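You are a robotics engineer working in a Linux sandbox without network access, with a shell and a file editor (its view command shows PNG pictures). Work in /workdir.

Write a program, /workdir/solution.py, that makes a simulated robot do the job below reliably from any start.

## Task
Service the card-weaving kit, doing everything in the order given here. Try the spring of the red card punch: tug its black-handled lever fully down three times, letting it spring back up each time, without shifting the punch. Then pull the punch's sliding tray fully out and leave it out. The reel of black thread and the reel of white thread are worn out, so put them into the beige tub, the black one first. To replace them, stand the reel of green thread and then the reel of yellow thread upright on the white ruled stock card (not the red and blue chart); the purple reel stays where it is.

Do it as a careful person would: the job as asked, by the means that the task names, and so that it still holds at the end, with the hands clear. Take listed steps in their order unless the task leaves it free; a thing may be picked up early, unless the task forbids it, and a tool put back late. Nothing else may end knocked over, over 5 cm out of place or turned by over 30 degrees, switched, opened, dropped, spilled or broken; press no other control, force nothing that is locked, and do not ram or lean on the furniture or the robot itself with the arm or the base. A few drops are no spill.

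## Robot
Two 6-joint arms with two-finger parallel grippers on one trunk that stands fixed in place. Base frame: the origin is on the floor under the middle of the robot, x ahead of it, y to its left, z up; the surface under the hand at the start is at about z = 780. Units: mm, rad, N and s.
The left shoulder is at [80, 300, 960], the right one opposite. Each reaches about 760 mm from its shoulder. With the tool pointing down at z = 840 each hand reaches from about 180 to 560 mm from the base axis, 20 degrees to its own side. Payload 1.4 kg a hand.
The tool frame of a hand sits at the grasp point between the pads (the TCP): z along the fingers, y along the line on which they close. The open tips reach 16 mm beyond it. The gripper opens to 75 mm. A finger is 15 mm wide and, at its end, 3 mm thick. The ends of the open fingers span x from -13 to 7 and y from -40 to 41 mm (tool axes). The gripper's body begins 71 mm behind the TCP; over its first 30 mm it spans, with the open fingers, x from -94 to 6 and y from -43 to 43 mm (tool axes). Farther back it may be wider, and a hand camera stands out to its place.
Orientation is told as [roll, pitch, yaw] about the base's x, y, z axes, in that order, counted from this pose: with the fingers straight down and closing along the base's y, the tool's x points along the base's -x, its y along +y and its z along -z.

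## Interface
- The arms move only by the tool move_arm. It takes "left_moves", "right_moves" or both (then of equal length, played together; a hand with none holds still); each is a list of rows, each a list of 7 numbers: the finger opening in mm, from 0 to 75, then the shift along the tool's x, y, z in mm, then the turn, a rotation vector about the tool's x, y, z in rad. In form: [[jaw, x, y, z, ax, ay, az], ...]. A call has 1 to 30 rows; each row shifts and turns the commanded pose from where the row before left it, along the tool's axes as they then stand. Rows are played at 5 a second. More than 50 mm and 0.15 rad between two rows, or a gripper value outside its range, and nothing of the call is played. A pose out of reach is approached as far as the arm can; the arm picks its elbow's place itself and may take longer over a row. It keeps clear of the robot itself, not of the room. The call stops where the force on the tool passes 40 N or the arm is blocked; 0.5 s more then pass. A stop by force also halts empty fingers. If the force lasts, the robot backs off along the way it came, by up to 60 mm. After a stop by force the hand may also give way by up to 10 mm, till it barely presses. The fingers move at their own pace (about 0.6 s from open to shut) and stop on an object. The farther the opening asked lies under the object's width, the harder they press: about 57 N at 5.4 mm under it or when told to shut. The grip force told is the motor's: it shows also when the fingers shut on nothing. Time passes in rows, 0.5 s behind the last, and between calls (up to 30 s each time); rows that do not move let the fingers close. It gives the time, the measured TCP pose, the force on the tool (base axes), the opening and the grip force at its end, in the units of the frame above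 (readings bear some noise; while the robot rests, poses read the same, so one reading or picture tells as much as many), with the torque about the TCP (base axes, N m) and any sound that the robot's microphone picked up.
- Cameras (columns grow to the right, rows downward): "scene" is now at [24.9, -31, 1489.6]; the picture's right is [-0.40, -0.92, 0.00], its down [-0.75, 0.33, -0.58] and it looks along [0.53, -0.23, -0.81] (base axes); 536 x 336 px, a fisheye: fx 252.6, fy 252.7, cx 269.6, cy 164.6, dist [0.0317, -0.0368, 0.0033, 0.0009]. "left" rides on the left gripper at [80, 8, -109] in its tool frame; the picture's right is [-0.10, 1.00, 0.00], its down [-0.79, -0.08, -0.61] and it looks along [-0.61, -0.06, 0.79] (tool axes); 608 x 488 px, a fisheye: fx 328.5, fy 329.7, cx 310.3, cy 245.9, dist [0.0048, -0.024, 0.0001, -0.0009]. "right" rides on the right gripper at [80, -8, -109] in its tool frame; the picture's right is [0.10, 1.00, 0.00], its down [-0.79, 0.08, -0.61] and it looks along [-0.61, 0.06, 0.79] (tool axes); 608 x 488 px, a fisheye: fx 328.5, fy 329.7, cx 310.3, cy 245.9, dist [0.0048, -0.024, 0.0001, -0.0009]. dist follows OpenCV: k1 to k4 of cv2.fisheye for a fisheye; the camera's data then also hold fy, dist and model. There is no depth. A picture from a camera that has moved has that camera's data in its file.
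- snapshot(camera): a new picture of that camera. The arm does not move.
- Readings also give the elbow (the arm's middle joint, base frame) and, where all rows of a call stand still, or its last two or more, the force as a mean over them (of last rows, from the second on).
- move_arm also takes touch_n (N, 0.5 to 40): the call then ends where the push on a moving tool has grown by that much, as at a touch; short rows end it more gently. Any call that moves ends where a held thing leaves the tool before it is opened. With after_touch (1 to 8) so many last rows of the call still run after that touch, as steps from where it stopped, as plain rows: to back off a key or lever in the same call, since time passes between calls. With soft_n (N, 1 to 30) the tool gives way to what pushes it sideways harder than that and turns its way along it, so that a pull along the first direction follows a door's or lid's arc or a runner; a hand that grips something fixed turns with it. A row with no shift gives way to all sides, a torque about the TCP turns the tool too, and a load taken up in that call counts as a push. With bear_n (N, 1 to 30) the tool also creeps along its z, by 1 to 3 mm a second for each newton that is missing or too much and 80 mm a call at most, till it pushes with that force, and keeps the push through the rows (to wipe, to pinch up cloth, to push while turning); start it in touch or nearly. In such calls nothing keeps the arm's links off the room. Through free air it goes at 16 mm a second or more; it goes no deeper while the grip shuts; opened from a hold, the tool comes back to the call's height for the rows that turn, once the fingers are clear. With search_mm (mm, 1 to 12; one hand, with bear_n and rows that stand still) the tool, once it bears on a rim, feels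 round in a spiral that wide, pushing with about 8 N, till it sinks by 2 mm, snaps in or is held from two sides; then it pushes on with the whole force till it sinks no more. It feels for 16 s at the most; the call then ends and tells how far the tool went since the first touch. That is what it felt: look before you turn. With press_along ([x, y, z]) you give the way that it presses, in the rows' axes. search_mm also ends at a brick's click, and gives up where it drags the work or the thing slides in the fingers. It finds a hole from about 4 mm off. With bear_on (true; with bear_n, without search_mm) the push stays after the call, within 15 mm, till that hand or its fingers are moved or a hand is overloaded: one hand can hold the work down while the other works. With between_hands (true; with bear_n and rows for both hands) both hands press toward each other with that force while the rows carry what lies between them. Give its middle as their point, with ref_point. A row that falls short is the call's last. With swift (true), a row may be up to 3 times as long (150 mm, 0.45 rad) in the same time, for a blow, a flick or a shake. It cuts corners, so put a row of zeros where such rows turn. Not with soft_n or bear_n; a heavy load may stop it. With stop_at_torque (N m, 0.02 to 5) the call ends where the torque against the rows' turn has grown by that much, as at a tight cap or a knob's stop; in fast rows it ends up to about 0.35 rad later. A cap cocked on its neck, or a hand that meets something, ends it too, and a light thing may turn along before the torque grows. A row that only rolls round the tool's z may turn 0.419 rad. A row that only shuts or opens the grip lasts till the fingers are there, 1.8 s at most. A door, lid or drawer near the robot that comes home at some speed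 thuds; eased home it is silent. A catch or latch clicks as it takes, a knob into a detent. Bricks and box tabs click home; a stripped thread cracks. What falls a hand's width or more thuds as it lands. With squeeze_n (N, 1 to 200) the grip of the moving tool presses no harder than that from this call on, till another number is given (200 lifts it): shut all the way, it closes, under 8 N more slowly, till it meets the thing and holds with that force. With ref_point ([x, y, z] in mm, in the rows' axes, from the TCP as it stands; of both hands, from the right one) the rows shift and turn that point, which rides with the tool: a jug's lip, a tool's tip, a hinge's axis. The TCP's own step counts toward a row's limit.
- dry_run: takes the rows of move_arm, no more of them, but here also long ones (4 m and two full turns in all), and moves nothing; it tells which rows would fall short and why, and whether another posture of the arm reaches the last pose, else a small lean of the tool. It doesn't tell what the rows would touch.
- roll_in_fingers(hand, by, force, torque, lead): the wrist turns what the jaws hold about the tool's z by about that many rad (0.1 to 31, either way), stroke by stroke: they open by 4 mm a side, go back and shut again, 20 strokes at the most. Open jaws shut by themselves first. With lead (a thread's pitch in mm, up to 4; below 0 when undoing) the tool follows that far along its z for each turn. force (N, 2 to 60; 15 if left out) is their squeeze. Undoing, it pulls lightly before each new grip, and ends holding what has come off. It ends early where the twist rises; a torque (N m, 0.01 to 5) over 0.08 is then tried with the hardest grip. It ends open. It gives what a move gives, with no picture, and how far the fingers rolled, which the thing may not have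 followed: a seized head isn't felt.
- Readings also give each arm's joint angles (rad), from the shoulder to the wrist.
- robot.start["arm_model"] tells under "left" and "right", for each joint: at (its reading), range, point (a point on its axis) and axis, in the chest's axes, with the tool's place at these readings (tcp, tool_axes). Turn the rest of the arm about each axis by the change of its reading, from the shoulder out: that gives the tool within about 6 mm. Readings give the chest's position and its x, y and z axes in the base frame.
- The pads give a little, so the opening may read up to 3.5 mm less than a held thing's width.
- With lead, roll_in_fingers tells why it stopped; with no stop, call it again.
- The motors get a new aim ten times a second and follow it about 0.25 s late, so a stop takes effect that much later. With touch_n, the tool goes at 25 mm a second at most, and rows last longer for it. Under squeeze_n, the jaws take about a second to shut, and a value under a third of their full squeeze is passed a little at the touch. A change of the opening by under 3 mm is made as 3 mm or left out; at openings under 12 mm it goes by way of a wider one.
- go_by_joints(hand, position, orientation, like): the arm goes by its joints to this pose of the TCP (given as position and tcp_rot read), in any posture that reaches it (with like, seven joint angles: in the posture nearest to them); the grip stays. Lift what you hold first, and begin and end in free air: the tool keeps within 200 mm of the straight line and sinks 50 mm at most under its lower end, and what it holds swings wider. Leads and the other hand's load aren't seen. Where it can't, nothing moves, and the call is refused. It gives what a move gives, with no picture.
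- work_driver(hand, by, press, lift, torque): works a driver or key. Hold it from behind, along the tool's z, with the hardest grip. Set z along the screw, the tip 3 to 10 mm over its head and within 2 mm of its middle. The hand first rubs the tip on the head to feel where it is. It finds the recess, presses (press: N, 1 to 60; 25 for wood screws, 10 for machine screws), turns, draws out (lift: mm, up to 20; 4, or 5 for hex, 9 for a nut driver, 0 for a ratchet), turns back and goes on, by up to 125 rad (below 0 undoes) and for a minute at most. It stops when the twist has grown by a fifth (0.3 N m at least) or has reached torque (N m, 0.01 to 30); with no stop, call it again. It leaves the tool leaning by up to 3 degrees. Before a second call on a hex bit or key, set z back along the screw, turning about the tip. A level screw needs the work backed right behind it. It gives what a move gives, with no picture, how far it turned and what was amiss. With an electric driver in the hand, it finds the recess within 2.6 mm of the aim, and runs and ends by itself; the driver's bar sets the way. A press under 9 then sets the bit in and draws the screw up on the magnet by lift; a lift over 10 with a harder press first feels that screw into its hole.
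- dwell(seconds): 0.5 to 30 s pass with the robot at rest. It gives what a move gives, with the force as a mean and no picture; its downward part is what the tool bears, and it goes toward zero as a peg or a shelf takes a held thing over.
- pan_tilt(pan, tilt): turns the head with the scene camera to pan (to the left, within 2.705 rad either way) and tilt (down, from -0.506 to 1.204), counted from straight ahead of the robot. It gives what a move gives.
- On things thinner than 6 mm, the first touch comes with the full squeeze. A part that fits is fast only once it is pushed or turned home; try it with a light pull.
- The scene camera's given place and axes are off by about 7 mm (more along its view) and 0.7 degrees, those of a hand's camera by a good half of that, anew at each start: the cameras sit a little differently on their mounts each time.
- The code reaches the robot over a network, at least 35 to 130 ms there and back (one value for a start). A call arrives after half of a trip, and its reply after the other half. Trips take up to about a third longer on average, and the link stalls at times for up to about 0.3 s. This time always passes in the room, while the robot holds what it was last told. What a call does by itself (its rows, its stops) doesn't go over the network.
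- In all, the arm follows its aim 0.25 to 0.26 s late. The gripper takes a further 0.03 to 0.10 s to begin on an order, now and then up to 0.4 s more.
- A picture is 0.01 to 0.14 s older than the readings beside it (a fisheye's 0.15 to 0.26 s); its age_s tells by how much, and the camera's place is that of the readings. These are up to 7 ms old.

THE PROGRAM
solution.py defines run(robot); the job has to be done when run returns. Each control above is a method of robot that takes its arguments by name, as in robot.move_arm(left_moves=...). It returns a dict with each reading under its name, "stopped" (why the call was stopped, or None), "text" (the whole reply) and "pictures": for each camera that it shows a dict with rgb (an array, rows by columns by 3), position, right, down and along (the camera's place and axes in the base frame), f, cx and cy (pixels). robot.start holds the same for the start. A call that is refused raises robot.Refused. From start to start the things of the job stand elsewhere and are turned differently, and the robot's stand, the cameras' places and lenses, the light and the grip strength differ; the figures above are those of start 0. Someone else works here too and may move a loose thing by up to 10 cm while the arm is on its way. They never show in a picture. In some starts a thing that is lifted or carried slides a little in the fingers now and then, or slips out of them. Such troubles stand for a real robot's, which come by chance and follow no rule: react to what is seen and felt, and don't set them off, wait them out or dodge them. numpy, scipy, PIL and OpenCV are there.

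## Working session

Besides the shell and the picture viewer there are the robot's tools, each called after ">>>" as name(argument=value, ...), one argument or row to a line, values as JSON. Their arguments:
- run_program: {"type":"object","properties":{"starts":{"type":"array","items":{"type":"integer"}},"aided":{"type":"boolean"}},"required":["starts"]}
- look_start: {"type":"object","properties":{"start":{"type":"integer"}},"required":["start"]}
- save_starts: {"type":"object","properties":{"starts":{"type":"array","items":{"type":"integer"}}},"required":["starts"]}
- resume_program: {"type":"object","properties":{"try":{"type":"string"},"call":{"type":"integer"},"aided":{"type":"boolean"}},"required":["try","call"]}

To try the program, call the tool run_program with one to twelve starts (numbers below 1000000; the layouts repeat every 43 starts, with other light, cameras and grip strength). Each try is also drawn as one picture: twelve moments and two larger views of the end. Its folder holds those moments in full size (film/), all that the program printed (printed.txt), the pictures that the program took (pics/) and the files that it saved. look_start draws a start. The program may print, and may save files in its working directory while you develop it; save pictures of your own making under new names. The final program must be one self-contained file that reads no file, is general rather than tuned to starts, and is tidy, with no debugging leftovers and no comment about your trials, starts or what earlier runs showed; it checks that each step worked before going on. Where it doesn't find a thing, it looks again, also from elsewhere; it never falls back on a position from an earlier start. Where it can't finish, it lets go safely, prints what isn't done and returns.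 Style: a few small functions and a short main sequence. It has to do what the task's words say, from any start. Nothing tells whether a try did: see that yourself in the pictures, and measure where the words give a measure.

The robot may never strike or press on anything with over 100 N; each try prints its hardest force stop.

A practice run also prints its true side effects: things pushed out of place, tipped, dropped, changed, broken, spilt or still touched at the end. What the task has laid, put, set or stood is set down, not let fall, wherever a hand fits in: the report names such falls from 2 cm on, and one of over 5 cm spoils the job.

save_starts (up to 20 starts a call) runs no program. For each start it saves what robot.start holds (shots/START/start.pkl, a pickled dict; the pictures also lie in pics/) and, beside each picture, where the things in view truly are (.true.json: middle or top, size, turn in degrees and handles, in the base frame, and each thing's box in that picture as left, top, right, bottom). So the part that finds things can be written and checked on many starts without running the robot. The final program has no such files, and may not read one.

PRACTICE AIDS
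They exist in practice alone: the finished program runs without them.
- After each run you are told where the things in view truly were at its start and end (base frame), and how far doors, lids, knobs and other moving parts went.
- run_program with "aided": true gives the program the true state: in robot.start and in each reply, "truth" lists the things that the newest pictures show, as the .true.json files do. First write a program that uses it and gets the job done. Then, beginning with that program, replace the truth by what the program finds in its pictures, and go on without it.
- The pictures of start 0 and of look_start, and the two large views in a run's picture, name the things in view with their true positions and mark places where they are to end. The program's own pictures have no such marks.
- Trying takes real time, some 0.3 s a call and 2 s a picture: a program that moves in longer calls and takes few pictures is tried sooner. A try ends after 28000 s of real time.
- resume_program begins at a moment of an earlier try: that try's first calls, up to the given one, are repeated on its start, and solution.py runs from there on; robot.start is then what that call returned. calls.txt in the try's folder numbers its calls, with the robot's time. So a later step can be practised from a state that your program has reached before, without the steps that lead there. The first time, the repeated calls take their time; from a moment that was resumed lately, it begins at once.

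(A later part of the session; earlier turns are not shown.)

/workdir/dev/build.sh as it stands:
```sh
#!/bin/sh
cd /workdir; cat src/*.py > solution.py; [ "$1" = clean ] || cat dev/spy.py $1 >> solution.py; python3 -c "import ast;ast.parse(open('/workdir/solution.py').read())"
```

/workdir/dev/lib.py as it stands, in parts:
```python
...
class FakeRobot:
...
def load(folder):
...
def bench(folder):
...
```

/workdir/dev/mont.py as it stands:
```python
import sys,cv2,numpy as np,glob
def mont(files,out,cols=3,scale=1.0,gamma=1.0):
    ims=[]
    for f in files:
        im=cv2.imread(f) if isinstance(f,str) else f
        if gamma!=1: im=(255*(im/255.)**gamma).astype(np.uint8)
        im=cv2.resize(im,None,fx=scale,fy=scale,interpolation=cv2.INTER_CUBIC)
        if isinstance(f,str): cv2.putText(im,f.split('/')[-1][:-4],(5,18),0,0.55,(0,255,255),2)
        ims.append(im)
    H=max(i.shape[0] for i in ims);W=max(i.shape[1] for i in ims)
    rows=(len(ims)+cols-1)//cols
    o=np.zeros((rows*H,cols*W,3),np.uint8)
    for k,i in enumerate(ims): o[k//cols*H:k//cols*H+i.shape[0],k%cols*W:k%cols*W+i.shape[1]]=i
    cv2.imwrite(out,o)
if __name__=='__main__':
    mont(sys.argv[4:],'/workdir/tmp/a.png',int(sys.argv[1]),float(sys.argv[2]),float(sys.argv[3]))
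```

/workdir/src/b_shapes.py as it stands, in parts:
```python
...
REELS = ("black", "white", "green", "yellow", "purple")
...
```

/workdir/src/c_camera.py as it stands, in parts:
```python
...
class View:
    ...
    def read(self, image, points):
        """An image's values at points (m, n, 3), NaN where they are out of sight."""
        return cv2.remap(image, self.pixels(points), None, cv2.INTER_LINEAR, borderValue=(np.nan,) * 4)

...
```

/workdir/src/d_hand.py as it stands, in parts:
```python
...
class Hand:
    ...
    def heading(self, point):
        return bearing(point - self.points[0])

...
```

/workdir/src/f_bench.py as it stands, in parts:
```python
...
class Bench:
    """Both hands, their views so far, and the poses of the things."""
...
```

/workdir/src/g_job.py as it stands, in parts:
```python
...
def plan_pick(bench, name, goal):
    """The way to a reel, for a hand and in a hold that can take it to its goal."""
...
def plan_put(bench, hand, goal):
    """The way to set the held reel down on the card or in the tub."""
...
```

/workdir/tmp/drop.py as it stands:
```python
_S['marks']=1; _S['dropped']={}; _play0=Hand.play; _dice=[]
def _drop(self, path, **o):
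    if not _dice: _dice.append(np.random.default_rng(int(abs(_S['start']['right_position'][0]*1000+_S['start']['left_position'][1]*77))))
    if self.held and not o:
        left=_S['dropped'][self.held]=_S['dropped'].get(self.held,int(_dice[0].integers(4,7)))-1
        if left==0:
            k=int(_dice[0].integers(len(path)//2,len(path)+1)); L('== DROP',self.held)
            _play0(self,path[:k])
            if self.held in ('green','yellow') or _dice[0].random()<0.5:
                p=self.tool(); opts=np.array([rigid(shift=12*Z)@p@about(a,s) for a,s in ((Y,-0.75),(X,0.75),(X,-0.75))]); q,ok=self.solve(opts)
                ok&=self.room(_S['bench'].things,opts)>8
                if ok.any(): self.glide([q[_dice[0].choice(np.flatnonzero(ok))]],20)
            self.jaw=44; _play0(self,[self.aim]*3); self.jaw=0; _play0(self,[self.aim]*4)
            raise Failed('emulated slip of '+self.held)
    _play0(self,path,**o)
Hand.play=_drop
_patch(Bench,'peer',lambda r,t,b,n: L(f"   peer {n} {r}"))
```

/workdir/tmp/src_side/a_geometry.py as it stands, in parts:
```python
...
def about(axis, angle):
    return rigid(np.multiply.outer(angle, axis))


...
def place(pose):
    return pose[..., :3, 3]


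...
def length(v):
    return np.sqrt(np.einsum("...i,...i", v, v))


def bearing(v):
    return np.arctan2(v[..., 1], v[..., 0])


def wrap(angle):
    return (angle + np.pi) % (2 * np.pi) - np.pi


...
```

```bash
cd /workdir && cat > dev/lyplan.py <<'E'
exec(open('/workdir/dev/lib.py').read())
lab=pickle.load(open('/workdir/tmp/lylab.pkl','rb'))
def att(p,h):
    yaw = bearing(p[:3, 1]) - np.pi / 2; q = np.linalg.inv(about(Z, yaw)) @ p
    return f"{place(p)} y{np.degrees(wrap(yaw - h.heading(place(p)))):.0f} t{np.degrees(np.arctan2(-p[2,0], -p[2,2])):.0f} l{np.degrees(np.arcsin(p[2,1])):.0f}"
for run in ('050_start53','050_start57','050_start58','050_start59','051_start61','051_start62','051_start63'):
    d=pickle.load(open(f'/workdir/runs/{run}/bench.pkl','rb')); b=Bench(FakeRobot(d['start']))
    for h in b.hands: h.errors=d['hands'][h.side]['errors']
    for k,(n,pose) in lab.items():
        if k[0]!=run or k[1][2]>796: continue
        b.things={m:p for m,p in d['things'].items() if run<'051' or m not in REELS}; b.things[n]=pose; goal='tub' if n in REELS[:2] else 'card'
        if run=='050_start53' and n=='green': b.things['yellow']=d['views'][20]['log']['things']['yellow']
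        t=time.time()
        try:
            h,path,_=plan_pick(b,n,goal); print(run,n,place(pose),f'axis {np.degrees(wrap(2*(bearing(pose[:3,2])-h.heading(place(pose))))/2):.0f}',h.side,att(path[-1],h),end=' -> ')
            h.held,h.load=n,np.linalg.inv(path[-1])@b.things.pop(n); h.jaw=0
            _,p2,_=plan_put(b,h,goal); print(att(p2[-1],h),f'lean {np.degrees(np.arccos(min(1,abs((p2[-1]@h.load)[2,2])))):.0f} {time.time()-t:.0f}s'); h.held=h.load=None
        except Failed as e: print(run,n,place(pose),e,{m:place(p) for m,p in b.things.items() if length(place(p-pose))<60})
E
python3 dev/lyplan.py
```

```text
050_start53 green [ 487.96 -164.43  795.  ] axis -0 right [ 480.65 -167.09  799.95] y2 t45 l0 -> [ 464.83 -207.97  809.27] y97 t-45 l3 lean 0 1s
050_start53 green [ 472.   -171.65  795.  ] axis -42 right [ 464.69 -168.99  799.95] y-38 t45 l0 -> [ 465.08 -207.88  809.25] y97 t-45 l5 lean 0 1s
050_start53 yellow [ 479.02 -186.86  795.  ] no way to grip the yellow reel {'card': array([ 484.8 , -189.22,  780.  ]), 'green': array([ 461.27, -217.46,  799.4 ]), 'yellow': array([ 479.02, -186.86,  795.  ])}
050_start57 green [402.06 -83.08 794.  ] axis 81 left [398.38 -85.2  802.18] y-101 t-40 l0 -> [448.06 -54.43 805.75] y2 t50 l2 lean 0 1s
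050_start58 black [ 750.05 -154.82  794.  ] no way to grip the black reel {'black': array([ 750.05, -154.82,  794.  ])}
050_start59 yellow [ 494.26 -231.8   794.  ] axis 4 right [ 486.6  -233.15  798.95] y1 t45 l0 -> [ 548.57 -147.7   809.27] y103 t-45 l-3 lean 0 1s
051_start61 white [ 484.97 -122.83  795.  ] axis -4 right [ 483.09 -123.51  804.  ] y-3 t0 l0 -> [ 683.18 -231.85  843.69] y13 t45 l8 lean 46 6s
051_start61 black [ 468.36 -302.37  794.  ] axis -18 right [ 466.48 -301.68  803.  ] y-20 t0 l0 -> [ 685.89 -264.56  843.68] y-13 t45 l-8 lean 46 6s
051_start61 green [487.47 -26.08 794.  ] axis -70 right [484.21 -23.34 802.18] y107 t-40 l0 -> [ 473.13 -164.24  805.75] y2 t50 l3 lean 0 1s
051_start61 green [450.78 -94.87 795.  ] axis -59 right [447.09 -92.74 803.18] y122 t-40 l0 -> [ 473.01 -163.93  805.75] y2 t50 l-2 lean 0 1s
051_start61 yellow [531.64   9.85 794.  ] axis -65 right [527.96  11.98 802.18] y116 t-40 l0 -> [ 473.   -163.9   805.75] y2 t50 l-2 lean 0 1s
051_start62 white [369.76  73.88 795.  ] axis -70 right [367.88  74.56 804.  ] y-71 t0 l0 -> [ 519.74 -259.25  822.04] y-1 t20 l8 lean 70 3s
051_start62 black [423.46 -22.66 794.  ] axis 20 right [418.41 -30.09 803.  ] y13 t0 l0 -> [ 515.23 -282.77  822.91] y2 t15 l-8 lean 76 4s
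051_start62 green [324.75  99.03 794.  ] axis -54 left [324.75 103.28 802.18] y127 t-40 l0 -> [309.47  71.32 805.75] y3 t50 l-1 lean 0 1s
051_start62 yellow [439.02 -74.84 794.  ] axis 16 right [434.02 -80.8  798.95] y20 t45 l0 -> [311.19  68.12 809.26] y104 t-45 l3 lean 0 1s
051_start63 white [ 526.58 -192.71  794.  ] axis 3 right [ 524.7  -193.39  803.  ] y7 t0 l0 -> [ 723.71 -429.38  847.61] y-14 t50 l-8 lean 40 6s
051_start63 black [ 762.69 -257.24  794.  ] axis 3 right [ 747.68 -259.48  798.25] y7 t50 l0 -> [ 714.61 -410.78  843.38] y-0 t45 l0 lean 85 6s
051_start63 green [530.35 -75.8  795.  ] axis -41 right [522.69 -74.45 799.95] y-36 t45 l0 -> [ 515.26 -112.12  810.78] y-92 t-40 l5 lean 5 1s
051_start63 yellow [560.23  12.81 794.  ] axis 55 left [556.55  10.69 802.18] y-120 t-40 l0 -> [ 508.44 -102.34  805.74] y2 t50 l-5 lean 0 1s
```

```bash
cd /workdir && dev/build.sh tmp/drop.py && sed 's/^for run in .*/PICK_JAW=38\nfor run in ("050_start53",):/' dev/lyplan.py > tmp/lp.py && python3 tmp/lp.py
```

```text
050_start53 green [ 487.96 -164.43  795.  ] axis -0 right [ 480.65 -167.09  799.95] y2 t45 l0 -> [ 464.83 -207.97  809.27] y97 t-45 l3 lean 0 0s
050_start53 green [ 472.   -171.65  795.  ] axis -42 right [ 464.69 -168.99  799.95] y-38 t45 l0 -> [ 465.08 -207.88  809.25] y97 t-45 l5 lean 0 1s
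050_start53 yellow [ 479.02 -186.86  795.  ] no way to grip the yellow reel {'card': array([ 484.8 , -189.22,  780.  ]), 'green': array([ 461.27, -217.46,  799.4 ]), 'yellow': array([ 479.02, -186.86,  795.  ])}
```

>>> run_program(
  starts=[52,53,57,59,65],
  aided=true,
)

```text
start 52: the program ran to its end; ended at 1512 s after 760 calls; force stops 0; side effects: reel green tipped; reel green on the floor; reel green was dropped, not set down; picture: runs/052_start52/film.png
truly, at the start (base frame, mm): card punch lever middle [667.0, 60.0, 932.0], turned to -0.0 degrees (shut 0.0, open 36.0); card punch tray middle [659.0, 60.0, 801.0], slid to 0.0 (shut 0.0, open 120.0); thread spool middle [590.0, -154.0, 805.0], turned -90.0 degrees; waste tub middle [605.0, -381.0, 828.0], turned -19.0 degrees; thread spool middle [590.0, -186.0, 805.0], turned -90.0 degrees; thread spool middle [431.0, 98.0, 801.0], turned -32.0 degrees; pasteboard stock card middle [408.0, -107.0, 780.0], turned 95.0 degrees; thread spool middle [392.0, -280.0, 801.0], turned -52.0 degrees; ink pad middle [470.0, 450.0, 788.0], turned -90.0 degrees; thread spool middle [480.0, -470.0, 801.0], turned -90.0 degrees; sponge middle [600.0, 300.0, 796.0]; bead dish middle [590.0, -170.0, 796.0], turned -90.0 degrees; rubber stamp middle [630.0, 470.0, 819.0], turned -90.0 degrees; threading chart middle [733.0, -280.0, 780.0], its own corners [[677.0, -190.0, 780.0], [671.0, -365.0, 780.0], [789.0, -370.0, 780.0], [795.0, -194.0, 780.0]], 100% lying open; green card blank middle [740.0, 375.0, 780.0], turned -95.0 degrees; card punch middle [630.0, 60.0, 827.0], turned -90.0 degrees
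truly, at the end (base frame, mm): card punch lever middle [667.0, 60.0, 932.0], turned to -0.0 degrees (shut 0.0, open 36.0); card punch tray middle [539.0, 60.0, 801.0], slid to 120.0 (shut 0.0, open 120.0); waste tub middle [609.0, -368.0, 828.0], turned -17.0 degrees; thread spool middle [-234.0, -719.0, 14.0], turned 59.0 degrees; pasteboard stock card middle [408.0, -107.0, 780.0], turned 95.0 degrees; thread spool middle [392.0, -280.0, 801.0], turned -52.0 degrees; ink pad middle [470.0, 450.0, 788.0], turned -90.0 degrees; thread spool middle [480.0, -470.0, 801.0], turned -90.0 degrees; sponge middle [600.0, 300.0, 796.0]; rubber stamp middle [630.0, 470.0, 819.0], turned -90.0 degrees; bead dish middle [589.0, -172.0, 796.0], turned -91.0 degrees
truly, parts that move: card punch lever turns from 0 (shut) to 36 (open) degrees: -0 at the start, -0 to 29.4 on the way, -0 at the end; card punch tray slides from 0 (shut) to 120 (open) mm: 0 at the start, 0 to 120 on the way, 120 at the end; card punch ram slides from 0 (shut) to 10 (open) mm: -0 at the start, -0 to 8 on the way, -0 at the end; bead box lid turns from 0 (shut) to 170 (open) degrees: -0 at the start, -0 to -0 on the way, -0 at the end
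emulated slip of black
emulated slip of white
emulated slip of green
the green reel is nowhere to be seen
the green reel is nowhere to be seen
the green reel is nowhere to be seen
the green reel is nowhere to be seen
Stopped: the green reel is nowhere to be seen. Not done: the green reel onto the card, the yellow reel onto the card, seeing that the green reel still stands there.
calls 760 pictures 186 cpu 453 MB 1046

start 53: the program ran to its end; ended at 907 s after 510 calls; force stops 0; side effects: reel green was dropped, not set down; picture: runs/052_start53/film.png
truly, at the start (base frame, mm): card punch lever middle [717.0, 60.0, 932.0], turned to -0.0 degrees (shut 0.0, open 36.0); card punch tray middle [709.0, 60.0, 801.0], slid to 0.0 (shut 0.0, open 120.0); thread spool middle [640.0, -154.0, 805.0], turned -90.0 degrees; waste tub middle [646.0, -328.0, 828.0], turned 28.0 degrees; thread spool middle [640.0, -186.0, 805.0], turned -90.0 degrees; thread spool middle [554.0, -67.0, 801.0], turned 107.0 degrees; pasteboard stock card middle [487.0, -190.0, 780.0], turned -126.0 degrees; thread spool middle [445.0, -311.0, 801.0], turned 123.0 degrees; ink pad middle [520.0, 450.0, 788.0], turned -90.0 degrees; thread spool middle [530.0, -470.0, 801.0], turned -90.0 degrees; sponge middle [650.0, 300.0, 796.0]; bead dish middle [640.0, -170.0, 796.0], turned -90.0 degrees; rubber stamp middle [680.0, 470.0, 819.0], turned -90.0 degrees; threading chart middle [783.0, -280.0, 780.0], its own corners [[727.0, -190.0, 780.0], [721.0, -365.0, 780.0], [839.0, -370.0, 780.0], [845.0, -194.0, 780.0]], 100% lying open; green card blank middle [790.0, 375.0, 780.0], turned -95.0 degrees; card punch middle [680.0, 60.0, 827.0], turned -90.0 degrees
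truly, at the end (base frame, mm): card punch lever middle [717.0, 60.0, 932.0], turned to -0.0 degrees (shut 0.0, open 36.0); card punch tray middle [589.0, 60.0, 801.0], slid to 120.0 (shut 0.0, open 120.0); waste tub middle [646.0, -327.0, 828.0], turned 28.0 degrees; thread spool middle [510.0, -169.0, 802.0], turned 35.0 degrees; pasteboard stock card middle [488.0, -191.0, 780.0], turned -127.0 degrees; thread spool middle [469.0, -212.0, 802.0], turned 110.0 degrees; ink pad middle [520.0, 450.0, 788.0], turned -90.0 degrees; thread spool middle [530.0, -470.0, 801.0], turned -90.0 degrees; sponge middle [650.0, 300.0, 796.0]; rubber stamp middle [680.0, 470.0, 819.0], turned -90.0 degrees
truly, parts that move: card punch lever turns from 0 (shut) to 36 (open) degrees: -0 at the start, -0 to 29.4 on the way, -0 at the end; card punch tray slides from 0 (shut) to 120 (open) mm: 0 at the start, 0 to 120 on the way, 120 at the end; bead box lid turns from 0 (shut) to 170 (open) degrees: -0 at the start, -0 to -0 on the way, -0 at the end; card punch ram slides from 0 (shut) to 10 (open) mm: -0 at the start, -0 to 8 on the way, -0 at the end
emulated slip of black
emulated slip of white
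emulated slip of green
emulated slip of yellow
calls 510 pictures 91 cpu 154 MB 682

start 57: the program ran to its end; ended at 840 s after 471 calls; force stops 0; side effects: reel yellow tipped; reel yellow was dropped, not set down; picture: runs/052_start57/film.png
truly, at the start (base frame, mm): card punch lever middle [667.0, 60.0, 932.0], turned to -0.0 degrees (shut 0.0, open 36.0); card punch tray middle [659.0, 60.0, 801.0], slid to 0.0 (shut 0.0, open 120.0); thread spool middle [590.0, -154.0, 805.0], turned -90.0 degrees; waste tub middle [616.0, -337.0, 828.0], turned 150.0 degrees; thread spool middle [590.0, -186.0, 805.0], turned -90.0 degrees; thread spool middle [425.0, 32.0, 801.0], turned -35.0 degrees; pasteboard stock card middle [462.0, -88.0, 780.0], turned 111.0 degrees; thread spool middle [385.0, -252.0, 801.0], turned 103.0 degrees; ink pad middle [470.0, 450.0, 788.0], turned -90.0 degrees; thread spool middle [480.0, -470.0, 801.0], turned -90.0 degrees; sponge middle [600.0, 300.0, 796.0]; bead dish middle [590.0, -170.0, 796.0], turned -90.0 degrees; rubber stamp middle [630.0, 470.0, 819.0], turned -90.0 degrees; threading chart middle [733.0, -280.0, 780.0], its own corners [[677.0, -190.0, 780.0], [671.0, -365.0, 780.0], [789.0, -370.0, 780.0], [795.0, -194.0, 780.0]], 100% lying open; green card blank middle [740.0, 375.0, 780.0], turned -95.0 degrees; card punch middle [630.0, 60.0, 827.0], turned -90.0 degrees
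truly, at the end (base frame, mm): card punch lever middle [667.0, 60.0, 932.0], turned to -0.0 degrees (shut 0.0, open 36.0); card punch tray middle [539.0, 60.0, 801.0], slid to 120.0 (shut 0.0, open 120.0); waste tub middle [609.0, -339.0, 828.0], turned 149.0 degrees; thread spool middle [625.0, -340.0, 805.0], turned -160.0 degrees; thread spool middle [455.0, -61.0, 802.0], turned 38.0 degrees; pasteboard stock card middle [462.0, -88.0, 780.0], turned 111.0 degrees; thread spool middle [438.0, -159.0, 794.0], turned 121.0 degrees; ink pad middle [470.0, 450.0, 788.0], turned -90.0 degrees; thread spool middle [480.0, -470.0, 801.0], turned -90.0 degrees; sponge middle [600.0, 300.0, 796.0]; rubber stamp middle [630.0, 470.0, 819.0], turned -90.0 degrees; bead dish middle [590.0, -170.0, 796.0], turned -90.0 degrees
truly, parts that move: card punch lever turns from 0 (shut) to 36 (open) degrees: -0 at the start, -0 to 29.4 on the way, -0 at the end; card punch tray slides from 0 (shut) to 120 (open) mm: 0 at the start, 0 to 120 on the way, 120 at the end; card punch ram slides from 0 (shut) to 10 (open) mm: -0 at the start, -0 to 8 on the way, -0 at the end; bead box lid turns from 0 (shut) to 170 (open) degrees: -0 at the start, -0 to -0 on the way, -0 at the end
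emulated slip of black
emulated slip of white
emulated slip of green
emulated slip of yellow
the yellow reel was missed
the yellow reel was missed
the yellow reel was missed
the right arm stopped: stopped in row 4 (right hand): the held thing left the tool; the commanded pose is now the measured one
Stopped: the right arm stopped: stopped in row 4 (right hand): the held thing left the tool; the commanded pose is now the measured one. Not done: the yellow reel onto the card, seeing that the green reel still stands there.
calls 471 pictures 68 cpu 92 MB 474

start 59: the program ran to its end; ended at 1034 s after 573 calls; force stops 0; side effects: reel yellow tipped; picture: runs/052_start59/film.png
truly, at the start (base frame, mm): card punch lever middle [717.0, 110.0, 932.0], turned to -0.0 degrees (shut 0.0, open 36.0); card punch tray middle [709.0, 110.0, 801.0], slid to 0.0 (shut 0.0, open 120.0); thread spool middle [640.0, -104.0, 805.0], turned -90.0 degrees; waste tub middle [586.0, -320.0, 828.0], turned -99.0 degrees; thread spool middle [640.0, -136.0, 805.0], turned -90.0 degrees; thread spool middle [579.0, 2.0, 801.0], turned -180.0 degrees; pasteboard stock card middle [510.0, -154.0, 780.0], turned -13.0 degrees; thread spool middle [470.0, -283.0, 801.0], turned 165.0 degrees; thread spool middle [530.0, -420.0, 801.0], turned -90.0 degrees; ink pad middle [520.0, 500.0, 788.0], turned -90.0 degrees; sponge middle [650.0, 350.0, 796.0]; bead dish middle [640.0, -120.0, 796.0], turned -90.0 degrees; rubber stamp middle [680.0, 520.0, 819.0], turned -90.0 degrees; card punch middle [680.0, 110.0, 827.0], turned -90.0 degrees; threading chart middle [783.0, -230.0, 780.0], its own corners [[727.0, -140.0, 780.0], [721.0, -315.0, 780.0], [839.0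, -320.0, 780.0], [845.0, -144.0, 780.0]], 100% lying open; green card blank middle [790.0, 425.0, 780.0], turned -95.0 degrees
truly, at the end (base frame, mm): card punch lever middle [717.0, 110.0, 932.0], turned to -0.0 degrees (shut 0.0, open 36.0); card punch tray middle [589.0, 110.0, 801.0], slid to 120.0 (shut 0.0, open 120.0); waste tub middle [588.0, -309.0, 828.0], turned -101.0 degrees; thread spool middle [485.0, -148.0, 802.0], turned -173.0 degrees; pasteboard stock card middle [512.0, -153.0, 780.0], turned -12.0 degrees; thread spool middle [532.0, -201.0, 794.0], turned -174.0 degrees; thread spool middle [530.0, -420.0, 801.0], turned -90.0 degrees; ink pad middle [520.0, 500.0, 788.0], turned -90.0 degrees; sponge middle [650.0, 350.0, 796.0]
truly, parts that move: card punch lever turns from 0 (shut) to 36 (open) degrees: -0 at the start, -0 to 29.4 on the way, -0 at the end; card punch tray slides from 0 (shut) to 120 (open) mm: 0 at the start, 0 to 120 on the way, 120 at the end; card punch ram slides from 0 (shut) to 10 (open) mm: -0 at the start, -0 to 8 on the way, -0 at the end; bead box lid turns from 0 (shut) to 170 (open) degrees: -0 at the start, -0 to -0 on the way, -0 at the end
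emulated slip of black
emulated slip of white
emulated slip of green
emulated slip of yellow
the yellow reel was missed
the yellow reel was missed
the yellow reel was missed
the yellow reel was missed
Stopped: the yellow reel was missed. Not done: the yellow reel onto the card, seeing that the green reel still stands there.
calls 573 pictures 93 cpu 157 MB 706

start 65: the program ran to its end; ended at 1434 s after 743 calls; force stops 1, the hardest at 40 N; side effects: reel yellow tipped; picture: runs/052_start65/film.png
truly, at the start (base frame, mm): card punch lever middle [717.0, 160.0, 932.0], turned to -0.0 degrees (shut 0.0, open 36.0); card punch tray middle [709.0, 160.0, 801.0], slid to 0.0 (shut 0.0, open 120.0); thread spool middle [640.0, -54.0, 805.0], turned -90.0 degrees; waste tub middle [682.0, -217.0, 828.0], turned -167.0 degrees; thread spool middle [640.0, -86.0, 805.0], turned -90.0 degrees; thread spool middle [467.0, 177.0, 801.0], turned 117.0 degrees; pasteboard stock card middle [488.0, -29.0, 780.0], turned -78.0 degrees; thread spool middle [481.0, -268.0, 801.0], turned -30.0 degrees; thread spool middle [530.0, -370.0, 801.0], turned -90.0 degrees; sponge middle [650.0, 400.0, 796.0]; ink pad middle [520.0, 550.0, 788.0], turned -90.0 degrees; bead dish middle [640.0, -70.0, 796.0], turned -90.0 degrees; card punch middle [680.0, 160.0, 827.0], turned -90.0 degrees; rubber stamp middle [680.0, 570.0, 819.0], turned -90.0 degrees; card punch ram middle [779.0, 160.0, 839.0], slid to -0.0 (shut 0.0, open 10.0); threading chart middle [783.0, -180.0, 780.0], its own corners [[727.0, -90.0, 780.0], [721.0, -265.0, 780.0], [839.0, -270.0, 780.0], [845.0, -94.0, 780.0]], 100% lying open
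truly, at the end (base frame, mm): card punch lever middle [717.0, 160.0, 932.0], turned to -0.0 degrees (shut 0.0, open 36.0); card punch tray middle [589.0, 160.0, 801.0], slid to 120.0 (shut 0.0, open 120.0); waste tub middle [680.0, -221.0, 828.0], turned -169.0 degrees; thread spool middle [704.0, -230.0, 806.0], turned -169.0 degrees; thread spool middle [507.0, -72.0, 802.0], turned -12.0 degrees; pasteboard stock card middle [492.0, -56.0, 780.0], turned -68.0 degrees; thread spool middle [484.0, -22.0, 795.0], turned 160.0 degrees; thread spool middle [530.0, -370.0, 801.0], turned -90.0 degrees; ink pad middle [520.0, 550.0, 788.0], turned -90.0 degrees; sponge middle [650.0, 400.0, 796.0]; blue card blank middle [610.0, 160.0, 800.0], turned -90.0 degrees
truly, parts that move: card punch lever turns from 0 (shut) to 36 (open) degrees: -0 at the start, -0 to 29.4 on the way, -0 at the end; card punch tray slides from 0 (shut) to 120 (open) mm: 0 at the start, 0 to 120 on the way, 120 at the end; card punch ram slides from 0 (shut) to 10 (open) mm: -0 at the start, -0 to 8 on the way, -0 at the end; bead box lid turns from 0 (shut) to 170 (open) degrees: -0 at the start, -0 to -0 on the way, -0 at the end
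emulated slip of black
emulated slip of white
emulated slip of green
emulated slip of yellow
the yellow reel was missed
the yellow reel is not where it was put
the yellow reel was missed
the left arm stopped: stopped in row 1 (left hand): the force on the tool passed its limit at 40 N (the readings are from after the stop); the commanded pose is now the measured one
Stopped: the left arm stopped: stopped in row 1 (left hand): the force on the tool passed its limit at 40 N (the readings are from after the stop); the commanded pose is now the measured one. Not done: the yellow reel onto the card, seeing that the green reel still stands there.
calls 743 pictures 141 cpu 275 MB 797
```

```bash
cd /workdir && for s in 57 59; do echo "=== $s"; awk '/DROP yellow/{p=1} p' runs/052_start$s/log.txt | grep "plan_p\|pick>\|recover>grip\|lying\|put>" | grep -v "picture\|n4[0-9][0-9][0-9][0-9]" | sed 's/move_reel>//; s/>_drop//' | cut -c1-175 | head -44; done
```

```text
=== 57
#370 655s put>approach>travel r n6 [ 447.  -154.6  893. ] y-3 t19 l1 F[-6.5 -4.5 -1.1] w25.8 g17.2 in hand [-0.4  0.4 -0.2] tilt 4/4 foot 861
#371 658s put>approach>travel>_drop r n15 [ 445.8 -154.2  903.7] y-4 t61 l1 F[ 3.4  1.2 -0.4] w25.8 g17.6 in hand [-0.2  0.8  0.2] tilt 46/46 foot 875
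#372 660s put>approach>travel r n3 [ 446.2 -153.5  905.2] y-4 t62 l1 F[ 3.4  0.5 -1.9] w44.1 g0.1 |heard: thud in hand [101.3  -1.7  40.9] tilt 91/47 foot 780
#373 664s put>approach>travel r n4 [ 446.2 -154.1  905.2] y-4 t62 l1 F[2.5 0.7 0.3] w0.0 g11.6 in hand [101.2  -1.1  41. ] tilt 91/47 foot 780
   fit lying yellow v1 n1 [ 444.  -154.2  795.5] yaw115 up-0.04 s0.81 moved [-12.5  -3.8  -6. ] 0.0s
   plan_pick ['yellow', 'card'] right [ 432.2 -155.2  850.9] y-1 t45 l0 .. [ 437.1 -157.   798.9] y-1 t45 l0 .. [ 437.1 -157.   798.9] y-1 t45 l0 0.4s
#387 687s pick>approach>travel r n8 [ 432.2 -153.1  854. ] y-1 t45 l0 F[1.9 0.3 0.4] w45.6 g0.0
#388 689s pick>approach>grip r n5 [ 432.9 -154.9  854. ] y-1 t45 l0 F[3.  0.2 0.4] w45.6 g0.0
#389 690s pick>approach>steer r n5 [ 432.1 -155.2  852.7] y-1 t45 l0 F[ 1.9 -0.3  0.8] w45.6 g0.0
   fit lying yellow v1 n1 [ 444.9 -154.2  794. ] yaw21 up0.00 s0.83 moved [0.4 0.1 0. ] 0.1s
#392 695s pick>follow>steer r n6 [ 434.6 -153.5  836. ] y-0 t46 l-0 F[-1.5  0.1  1.4] w45.6 g0.0
#393 696s pick>follow>steer r n6 [ 434.9 -157.6  814.8] y1 t45 l-0 F[-0.4  0.5  2.3] w45.6 g0.1
#394 698s pick>follow>steer r n6 [ 437.9 -157.2  799.6] y1 t45 l-0 F[-0.3  0.8  1.8] w45.6 g0.1
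#395 702s pick>grip r n5 [ 439.3 -157.4  799.8] y1 t46 l-0 F[-0.6  0.8  1.8] w16.0 g16.6
#397 706s recover>grip r n5 [ 439.2 -157.   799.8] y1 t46 l-0 F[-0.2  0.2  2.5] w31.9 g0.1
   fit lying yellow v1 n1 [ 444.5 -155.   794. ] yaw21 up0.00 s0.82 moved [-0.4 -0.8  0. ] 0.1s
   fit lying yellow v1 n1 [ 445.4 -155.3  794. ] yaw20 up0.00 s0.78 moved [ 0.5 -1.1  0. ] 0.1s
   plan_pick ['yellow', 'card'] right [ 433.2 -156.2  850.9] y-1 t45 l0 .. [ 438.  -158.   798.9] y-1 t45 l0 .. [ 438.  -158.   798.9] y-1 t45 l0 0.3s
#409 726s pick>approach>travel r n8 [ 433.4 -153.   855. ] y-1 t45 l0 F[ 4.9  2.3 -0.4] w31.9 g0.1
#410 728s pick>approach>grip r n5 [ 433.5 -154.3  854.7] y-1 t45 l0 F[-0.5  1.5  0.1] w46.0 g0.3
#411 730s pick>approach>steer r n5 [ 432.9 -155.1  853.7] y-1 t45 l0 F[ 0.2 -0.1  1.4] w46.0 g0.0
   fit lying yellow v1 n1 [ 444.9 -154.9  794. ] yaw24 up0.00 s0.85 moved [-0.5  0.4  0. ] 0.1s
#414 734s pick>follow>steer r n6 [ 434.6 -157.8  833.7] y3 t45 l-0 F[-1.2  0.6  1.3] w46.0 g0.1
#415 736s pick>follow>steer r n6 [ 435.9 -157.5  816.5] y3 t45 l-0 F[-0.7 -0.3  2. ] w46.0 g0.1
#416 738s pick>follow>steer r n6 [ 437.6 -157.   799. ] y3 t45 l-0 F[-0.4  0.1  2.5] w46.0 g0.0
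#417 742s pick>grip r n5 [ 438.1 -157.5  798.6] y3 t45 l-0 F[-1.9  0.3  0.8] w16.0 g17.6
#419 746s recover>grip r n5 [ 438.1 -157.5  798.6] y3 t45 l-0 F[-1.7 -0.4  1.7] w31.9 g0.2
   fit lying yellow v1 n1 [ 441.8 -156.3  794. ] yaw25 up0.00 s0.82 moved [-3.1 -1.3  0. ] 0.1s
   fit lying yellow v1 n1 [ 441.5 -156.6  794. ] yaw26 up0.00 s0.78 moved [-0.3 -0.3  0. ] 0.1s
   plan_pick ['yellow', 'card'] right [ 429.9 -158.7  850.9] y9 t45 l0 .. [ 434.8 -160.5  798.9] y10 t45 l0 .. [ 434.8 -160.5  798.9] y10 t45 l0 0.6s
#431 766s pick>approach>travel r n8 [ 429.8 -154.6  856. ] y8 t46 l-0 F[0.3 1.3 1.4] w31.9 g0.0
#432 768s pick>approach>grip r n5 [ 429.9 -154.7  856. ] y9 t46 l-0 F[0.2 0.9 1.4] w46.0 g0.2
#433 770s pick>approach>steer r n5 [ 430.3 -158.7  853.2] y9 t45 l-0 F[-1.6  0.6  1.4] w46.0 g0.1
   fit lying yellow v1 n1 [ 442.4 -155.2  794. ] yaw25 up0.00 s0.86 moved [0.9 1.4 0. ] 0.0s
#436 774s pick>follow>steer r n6 [ 431.7 -158.2  832.6] y9 t45 l0 F[0.1 0.7 1.4] w46.0 g0.0
#437 776s pick>follow>steer r n6 [ 435.2 -158.5  817.7] y9 t45 l-0 F[-0.1  1.8  3.4] w46.0 g0.0
#438 778s pick>follow>steer r n6 [ 435.8 -158.6  798.2] y9 t45 l0 F[0.6 0.3 2. ] w46.0 g0.0
#439 781s pick>grip r n5 [ 436.6 -158.9  798.2] y9 t45 l0 F[-0.7  1.3  2.3] w16.0 g15.9
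#441 785s recover>grip r n5 [ 436.6 -158.9  798.2] y9 t45 l0 F[-0.2  0.7  1.2] w31.9 g0.0
   fit lying yellow v1 n1 [ 440.8 -156.9  794. ] yaw28 up0.00 s0.83 moved [-1.6 -1.8  0. ] 0.1s
   fit lying yellow v1 n1 [ 440.7 -156.9  794. ] yaw28 up0.00 s0.77 moved [-0.1  0.   0. ] 0.1s
   plan_pick ['yellow', 'card'] right [ 429.1 -159.   850.9] y9 t45 l0 .. [ 433.9 -160.8  798.9] y10 t45 l0 .. [ 433.9 -160.8  798.9] y10 t45 l0 0.6s
#453 806s pick>approach>travel r n8 [ 429.3 -155.9  855.9] y8 t45 l-0 F[2.8 2.8 0.9] w31.9 g0.0
#454 808s pick>approach>grip r n5 [ 428.4 -156.2  855.2] y8 t45 l-0 F[2.3 1.5 0.7] w46.0 g0.2
=== 59
#454 800s put>set_down>follow>steer r n3 [ 528.3 -162.5  852.1] y4 t15 l0 F[ 0.4 -1.   0.5] w26.0 g16.7 in hand [-0.6 -0.3 -1. ] tilt 0/0 foot 822
#455 803s put>set_down>follow>steer>_drop r n14 [ 524.9 -167.5  857.6] y-8 t18 l-40 F[0.7 0.4 1.1] w26.0 g17.0 in hand [-0.5 -1.4  1.1] tilt 40/40 foot 823
#456 804s put>set_down>follow>steer r n3 [ 524.9 -167.2  857.8] y-8 t18 l-40 F[-4.2 -2.3 -0.5] w44.0 g0.1 in hand [20.4 19.  54.7] tilt 91/40 foot 780
#457 808s put>set_down>follow>steer r n4 [ 524.9 -167.4  854.9] y-8 t18 l-40 F[1.5 0.3 0.3] w0.0 g10.8 in hand [19.6 17.9 52.3] tilt 91/41 foot 780
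   fit lying yellow v1 n1 [ 533.3 -195.1  793.7] yaw-157 up-0.04 s0.83 moved [  1.4 -22.9  -7.8] 0.0s
   fit lying yellow v1 n1 [ 532.7 -195.   794. ] yaw97 up0.00 s0.74 moved [-0.2  0.6  0. ] 0.1s
   plan_pick ['yellow', 'card'] right [ 527.5 -193.   851.6] y-93 t40 l0 .. [ 532.4 -194.7  799.6] y-93 t40 l0 .. [ 532.4 -194.7  799.6] y-93 t40 l0 0.5s
#471 837s pick>approach>travel r n16 [ 527.6 -193.4  855.2] y-93 t40 l-0 F[-5.5 -3.5  0.5] w46.0 g0.0
#472 838s pick>approach>grip r n5 [ 527.4 -192.4  855.2] y-93 t40 l-0 F[-6.2 -3.4  0.2] w46.0 g0.1
#473 840s pick>approach>steer r n5 [ 527.9 -193.   851.2] y-93 t40 l0 F[-2.6 -2.1  1.2] w46.0 g0.1
   fit lying yellow v1 n1 [ 530.5 -193.8  794. ] yaw97 up0.00 s0.72 moved [-2.3  1.2  0. ] 0.1s
#476 844s pick>follow>steer r n6 [ 527.7 -191.3  837.5] y-94 t40 l0 F[ 0.7 -0.9  2.5] w46.0 g0.0
#477 846s pick>follow>steer r n6 [ 528.  -192.5  816.9] y-94 t40 l0 F[-0.1  0.1  1.3] w46.0 g0.0
#478 848s pick>follow>steer r n6 [ 530.3 -192.7  799.9] y-93 t40 l0 F[-0.7 -0.2  0.9] w46.0 g0.0
#479 849s pick>follow>steer r n5 [ 530.  -192.8  796.9] y-93 t40 l-0 F[1.2 1.9 1.5] w46.0 g0.1
#480 851s pick>follow>steer r n5 [ 529.5 -194.1  796.3] y-93 t40 l-0 F[0.1 0.7 0.3] w46.0 g0.0
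#481 853s pick>follow>steer r n5 [ 527.9 -194.7  797.2] y-93 t40 l-1 F[-4.3 -1.6 -0.7] w46.0 g0.1
#482 854s pick>follow>steer r n5 [ 532.5 -192.9  803.3] y-93 t40 l0 F[ 1.5 -0.8  1.2] w46.0 g0.2
#483 856s pick>follow>steer r n5 [ 529.  -194.2  796.1] y-93 t40 l-0 F[ 5.5  2.1 -0.3] w46.0 g0.0
#484 857s pick>follow>steer r n5 [ 528.7 -194.3  796.6] y-93 t40 l-0 F[-1.2 -1.3 -0.4] w46.0 g0.2
#485 861s pick>grip r n5 [ 528.  -195.3  797.6] y-93 t40 l-1 F[1.5 1.6 0.1] w16.1 g17.3
#487 865s recover>grip r n5 [ 527.8 -195.7  796. ] y-93 t40 l-1 F[ 2.2  1.3 -1.2] w32.1 g0.1
   fit lying yellow v1 n1 [ 530.7 -197.4  794. ] yaw95 up0.00 s0.80 moved [ 0.2 -3.6  0. ] 0.1s
   fit lying yellow v1 n1 [ 530.8 -198.   794. ] yaw97 up0.00 s0.75 moved [ 0.1 -0.6  0. ] 0.1s
   plan_pick ['yellow', 'card'] right [ 525.5 -196.   851.6] y-93 t40 l0 .. [ 530.4 -197.8  799.6] y-92 t40 l0 .. [ 530.4 -197.8  799.6] y-92 t40 l0 0.5s
#499 891s pick>approach>travel r n16 [ 526.1 -194.   856.7] y-92 t40 l0 F[-2.7 -1.7  1. ] w32.1 g0.2
#500 893s pick>approach>grip r n5 [ 526.2 -196.4  855.9] y-92 t40 l0 F[-5.  -1.7 -0.7] w46.2 g0.0
#501 894s pick>approach>steer r n5 [ 526.9 -195.2  853.2] y-93 t40 l0 F[-1.3 -0.5  1.4] w46.2 g0.1
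   fit lying yellow v1 n1 [ 528.8 -197.6  794. ] yaw97 up0.00 s0.74 moved [-2.   0.4  0. ] 0.1s
#504 899s pick>follow>steer r n6 [ 525.2 -195.7  834.9] y-92 t40 l0 F[0.4 1.  1.4] w46.2 g0.0
#505 901s pick>follow>steer r n6 [ 526.8 -196.   817.6] y-92 t40 l0 F[ 0.2 -0.5  1.7] w46.2 g0.1
#506 902s pick>follow>steer r n6 [ 527.7 -196.2  799. ] y-92 t40 l-0 F[-1.3  0.5  1.2] w46.2 g0.1
#507 904s pick>follow>steer r n5 [ 525.9 -196.6  795.9] y-92 t40 l-0 F[-0.7  1.3  2.4] w46.2 g0.0
#508 906s pick>follow>steer r n5 [ 530.1 -199.   800.9] y-92 t40 l-0 F[-5.6 -2.5  1.1] w46.2 g0.0
#509 907s pick>follow>steer r n5 [ 528.6 -198.7  795.9] y-92 t40 l0 F[6.1 2.6 1.7] w46.2 g0.0
#510 909s pick>follow>steer r n5 [ 528.1 -198.4  795.9] y-92 t40 l-0 F[0.8 0.7 0.3] w46.2 g0.1
#511 910s pick>follow>steer r n5 [ 526.1 -198.4  798.8] y-92 t40 l-1 F[-3.7 -2.7 -1.1] w46.2 g0.1
#512 912s pick>follow>steer r n5 [ 528.2 -197.8  798.4] y-92 t40 l-0 F[ 1.8  0.7 -0.2] w46.2 g0.0
#513 916s pick>grip r n5 [ 528.4 -198.   801.2] y-92 t40 l-0 F[-4.2 -1.5 -0.1] w15.8 g16.5
#515 920s recover>grip r n5 [ 528.6 -197.9  801.2] y-92 t40 l-0 F[-0.1  0.6 -0.5] w31.9 g0.0
   fit lying yellow v1 n1 [ 531.4 -199.7  794. ] yaw99 up0.00 s0.82 moved [ 2.6 -2.1  0. ] 0.1s
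   fit lying yellow v1 n1 [ 530.2 -199.6  794. ] yaw99 up0.00 s0.75 moved [-1.3  0.1  0. ] 0.1s
   plan_pick ['yellow', 'card'] right [ 525.1 -197.5  851.6] y-92 t40 l0 .. [ 530.  -199.3  799.6] y-92 t40 l0 .. [ 530.  -199.3  799.6] y-92 t40 l0 0.4s
#527 946s pick>approach>travel r n16 [ 525.9 -197.5  856.2] y-92 t40 l0 F[-1.3 -1.2  1.2] w31.9 g0.1
```

```bash
cd /workdir && f() { grep "plan_p\|pick>\|recover>\|lying\|put>\|STOP\|DROP" | grep -v "picture\|n4[0-9][0-9][0-9][0-9]\|withdraw" | sed 's/move_reel>//; s/>_drop//' | cut -c1-185; }; echo == 53; awk '/DROP green/{p=1} /DROP yellow/{p=0} p' runs/052_start53/log.txt | f | head -48; echo == 57;  cat runs/052_start57/log.txt | f | tail -12
```

```text
== 53
== DROP green
#370 654s put>approach>travel r n6 [ 491.5 -135.5  896. ] y-2 t23 l0 F[8.3 4.1 0. ] w26.2 g16.5 in hand [0.2 2.4 0.8] tilt 3/3 foot 861
#371 657s put>approach>travel>_drop r n14 [ 490.7 -132.3  902.2] y-2 t65 l0 F[ 4.3  1.6 -2.2] w26.2 g16.5 in hand [-2.5 -2.   1.2] tilt 45/45 foot 872
#372 658s put>approach>travel r n3 [ 492.6 -134.5  904.5] y-2 t65 l0 F[ 3.6 -0.1 -1.5] w44.2 g0.0 in hand [103.3  28.1  26.4] tilt 90/45 foot 778
#373 662s put>approach>travel r n4 [ 492.1 -134.7  903.7] y-2 t65 l0 F[ 3.8  0.6 -1.4] w0.0 g1.2 in hand [101.3  47.4  29.1] tilt 90/45 foot 780
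#375 666s recover>let_go>grip r n5 [ 492.1 -134.8  903.7] y-2 t65 l0 F[ 3.1 -0.2 -1.3] w46.4 g0.1
   fit lying green v1 n50700 [474.5 -90.5 794. ] yaw11 up0.00 s0.81 moved [-28.6  40.3  -7.5] 0.2s
   fit lying green v1 n1 [473.6 -90.3 794.1] yaw129 up-0.09 s0.81 moved [-29.6  40.4  -7.4] 0.0s
   fit lying green v1 n1 [474. -90. 794.] yaw13 up0.00 s0.81 moved [-0.5  0.5  0. ] 0.1s
   plan_pick ['green', 'card'] left [464.9 -90.4 854.2] y-116 t-40 l0 .. [470.  -91.4 802.2] y-116 t-40 l0 .. [470.  -91.4 802.2] y-116 t-40 l0 0.3s
#387 686s pick>approach>travel>park>travel r n11 [ 289.7 -405.9  989.5] y-0 t5 l-0 F[ 6.4 -2.9  4.2] w46.4 g0.2
#388 692s pick>approach>travel l n29 [464.9 -88.6 857.9] y-116 t-39 l0 F[-2.6  7.4  0.7] w51.9 g0.1
#389 694s pick>approach>grip l n5 [465.4 -89.5 857.5] y-116 t-40 l1 F[ 1.6 -1.9  2.2] w46.9 g0.0
#390 696s pick>approach>steer l n5 [464.4 -90.8 855.3] y-116 t-40 l0 F[-1.1  4.4  1.4] w46.9 g0.0
   fit lying green v1 n1 [473.  -91.5 794. ] yaw10 up0.00 s0.87 moved [-1.  -1.5  0. ] 0.1s
#393 699s pick>follow>steer l n6 [466.7 -92.3 835.9] y-118 t-40 l-0 F[ 0.8 -1.9  1.9] w46.9 g0.0
#394 701s pick>follow>steer l n6 [466.9 -92.9 823.7] y-118 t-40 l0 F[ 0.  -0.3  1.5] w46.9 g0.1
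#395 703s pick>follow>steer l n5 [466.5 -91.1 817.4] y-118 t-40 l-1 F[-1.5  3.7  1.3] w46.9 g0.1
#396 704s pick>follow>steer l n6 [467.5 -91.7 801.1] y-118 t-40 l-0 F[-2.4  6.5  0.1] w46.9 g0.1
#397 706s pick>follow>steer l n5 [468.4 -93.7 801.7] y-118 t-40 l0 F[-3.2  5.8  1.6] w46.9 g0.0
#398 708s pick>follow>steer l n5 [469.  -94.4 801.8] y-118 t-40 l0 F[-3.   4.9  0.8] w46.9 g0.1
#399 709s pick>follow>steer l n5 [469.6 -93.3 801.3] y-118 t-40 l0 F[ 1.  -0.3  0.7] w46.9 g0.0
#400 712s pick>grip l n5 [470.4 -92.5 801.2] y-119 t-40 l0 F[ 0.3 -1.   0.5] w26.2 g16.3
#401 714s pick>steer l n6 [467.5 -90.  806.9] y-119 t-40 l-1 F[ 2.1 -4.8 -2.6] w26.2 g16.8 in hand [-1.1  0.   1.3] tilt 90/90 foot 783
#402 716s pick>steer l n7 [466.2 -88.3 834.6] y-118 t-40 l-1 F[ 0.4  0.2 -2.1] w26.2 g16.9 in hand [-1.5  0.5  0.5] tilt 89/90 foot 810
#403 718s pick>steer l n6 [462.9 -93.5 854.9] y-118 t-40 l0 F[ 3.3 -5.2 -1.8] w26.2 g16.4 in hand [-2.5  0.8  0.1] tilt 90/90 foot 831
   plan_put ['card'] left [ 490.8 -158.   858. ] y-3 t45 l-7 .. [ 499.1 -163.6  806. ] y-3 t45 l-7 .. [ 499.1 -163.6  806. ] y-3 t45 l-7 0.1s
#406 726s put>approach>travel l n30 [ 491.  -149.3  891.3] y-10 t45 l4 F[-4.3  3.3  0.1] w26.2 g16.7 in hand [-1.  -3.6 -0.9] tilt 12/13 foot 864
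#407 728s put>approach>travel l n4 [ 486.  -160.3  862.4] y-3 t45 l-7 F[-2.6  3.9 -0.4] w26.2 g16.9 in hand [1.1 0.7 0.1] tilt 5/5 foot 835
#408 729s put>approach>steer l n5 [ 491.2 -158.   856.1] y-3 t45 l-7 F[-4.2  3.5  0. ] w26.2 g16.8 in hand [ 0.4 -0.4  0.7] tilt 5/5 foot 830
   fit lying yellow v1 n50700 [ 441.1 -345.8  794. ] yaw150 up0.00 s0.68 moved [ -2.2 -31.6  -7.5] 0.2s
   fit lying yellow v1 n1 [ 441.5 -344.7  789.1] yaw141 up0.25 s0.72 moved [ -1.7 -30.5 -12.4] 0.0s
#411 733s put>set_down>follow>steer l n6 [ 494.5 -158.1  840.1] y-3 t45 l-8 F[-6.   4.9  0.8] w26.2 g16.8 in hand [ 0.3 -0.  -0.8] tilt 6/5 foot 814
#412 735s put>set_down>follow>steer l n6 [ 498.9 -162.7  825.5] y-4 t45 l-7 F[-4.7  3.7  0.8] w26.2 g16.7 in hand [ 0.7  0.9 -0.7] tilt 5/5 foot 799
#413 736s put>set_down>follow>steer l n6 [ 501.4 -163.   806.1] y-4 t45 l-7 F[-4.7  4.8  0. ] w26.2 g16.6 in hand [-0.1 -0.7 -0.1] tilt 5/5 foot 780
#414 738s put>set_down>steer l n5 [ 502.6 -164.2  805.8] y-4 t46 l-7 F[-3.2  3.5  1.8] w26.2 g17.0 in hand [-0.1 -0.7 -0.5] tilt 4/4 foot 780
#415 740s put>set_down>steer l n5 [ 503.8 -165.4  805.9] y-4 t46 l-7 F[-1.1  0.5  1.6] w26.2 g17.2 in hand [-0.3  0.  -0.2] tilt 4/4 foot 781
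#416 741s put>set_down>steer l n5 [ 504.5 -166.   805.2] y-4 t47 l-7 F[-0.4  0.8  2.2] w26.2 g16.9 in hand [-1.1 -0.  -0.3] tilt 4/3 foot 780
#417 743s put>set_down>steer l n5 [ 505.7 -167.2  804.8] y-4 t47 l-7 F[-0.4  1.5  3. ] w26.2 g17.3 MOVED pasteboard stock card [ 2. -2.  0.] in hand [-1.1 -0.1 -0.7] tilt 3/3 foot 780
#418 744s put>set_down>let_go>grip l n5 [ 505.7 -167.1  804.8] y-4 t47 l-7 F[-1.2  1.7  2.2] w46.2 g0.1
#419 746s put>set_down>steer l n6 [ 497.3 -159.5  800.5] y-3 t44 l-7 F[ 5.4 -5.2 -2. ] w46.2 g0.0
#420 748s put>set_down>steer l n8 [ 494.8 -157.1  838.1] y-4 t44 l-7 F[ 3.8 -3.9 -1.7] w46.2 g0.1
#421 750s put>set_down>steer l n6 [ 492.1 -156.5  854.8] y-4 t44 l-7 F[ 2.  -1.6 -2. ] w46.2 g0.1
#422 752s put>set_down>grip l n5 [ 494.5 -155.5  858.1] y-4 t45 l-7 F[ 5.8 -4.2 -0.9] w75.0 g0.1
   plan_pick ['yellow', 'card'] right [ 435.5 -308.3  865.7] y1 t15 l0 .. [ 439.8 -311.3  813.7] y2 t15 l0 .. [ 439.8 -311.3  813.7] y2 t15 l0 1.0s
#436 777s pick>approach>travel r n6 [ 438.  -308.   870.3] y2 t16 l-0 F[-4.  -1.   1.8] w46.4 g0.1
#437 779s pick>approach>grip r n5 [ 437.8 -309.9  869.6] y2 t16 l-0 F[-1.1  0.   1. ] w46.4 g0.0
#438 780s pick>approach>steer r n5 [ 436.3 -309.5  865.4] y1 t15 l-0 F[ 0.  -1.   1.9] w46.4 g0.0
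== 57
   plan_pick ['yellow', 'card'] right [ 429.1 -159.   850.9] y9 t45 l0 .. [ 433.9 -160.8  798.9] y10 t45 l0 .. [ 433.9 -160.8  798.9] y10 t45 l0 0.6s
#453 806s pick>approach>travel r n8 [ 429.3 -155.9  855.9] y8 t45 l-0 F[2.8 2.8 0.9] w31.9 g0.0
#454 808s pick>approach>grip r n5 [ 428.4 -156.2  855.2] y8 t45 l-0 F[2.3 1.5 0.7] w46.0 g0.2
#455 809s pick>approach>steer r n5 [ 430.3 -157.7  854.3] y9 t46 l-0 F[-0.4  1.2  2.2] w46.0 g0.1
   fit lying yellow v1 n1 [ 441.2 -156.6  794. ] yaw31 up0.00 s0.85 moved [0.5 0.3 0. ] 0.1s
#458 814s pick>follow>steer r n6 [ 431.  -160.7  833.2] y12 t45 l-0 F[-0.2 -0.5  1.7] w46.0 g0.0
#459 815s pick>follow>steer r n6 [ 432.8 -160.4  816.3] y12 t45 l0 F[-0.8  0.5  2.1] w46.0 g0.0
#460 817s pick>follow>steer r n6 [ 434.9 -159.7  800.4] y12 t45 l-0 F[-0.4 -0.3  2.7] w46.0 g0.0
#461 819s pick>follow>steer r n5 [ 434.3 -160.4  798.4] y12 t45 l0 F[0.2 0.9 2. ] w46.0 g0.1
#462 822s pick>grip r n5 [ 433.6 -161.1  796.8] y12 t45 l0 F[0.1 0.1 2.7] w23.2 g17.0
#463 823s pick>steer r n6 [ 428.6 -162.7  807.4] y12 t44 l0 F[ 2.2 -0.5 -0.7] w16.0 g17.4 STOP stopped in row 4 (right hand): the held thing left the tool; the commanded pose is now the
#465 828s recover>let_go>grip r n5 [ 429.4 -165.   807.4] y12 t44 l0 F[ 0.3 -0.2  0. ] w45.6 g0.1
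```

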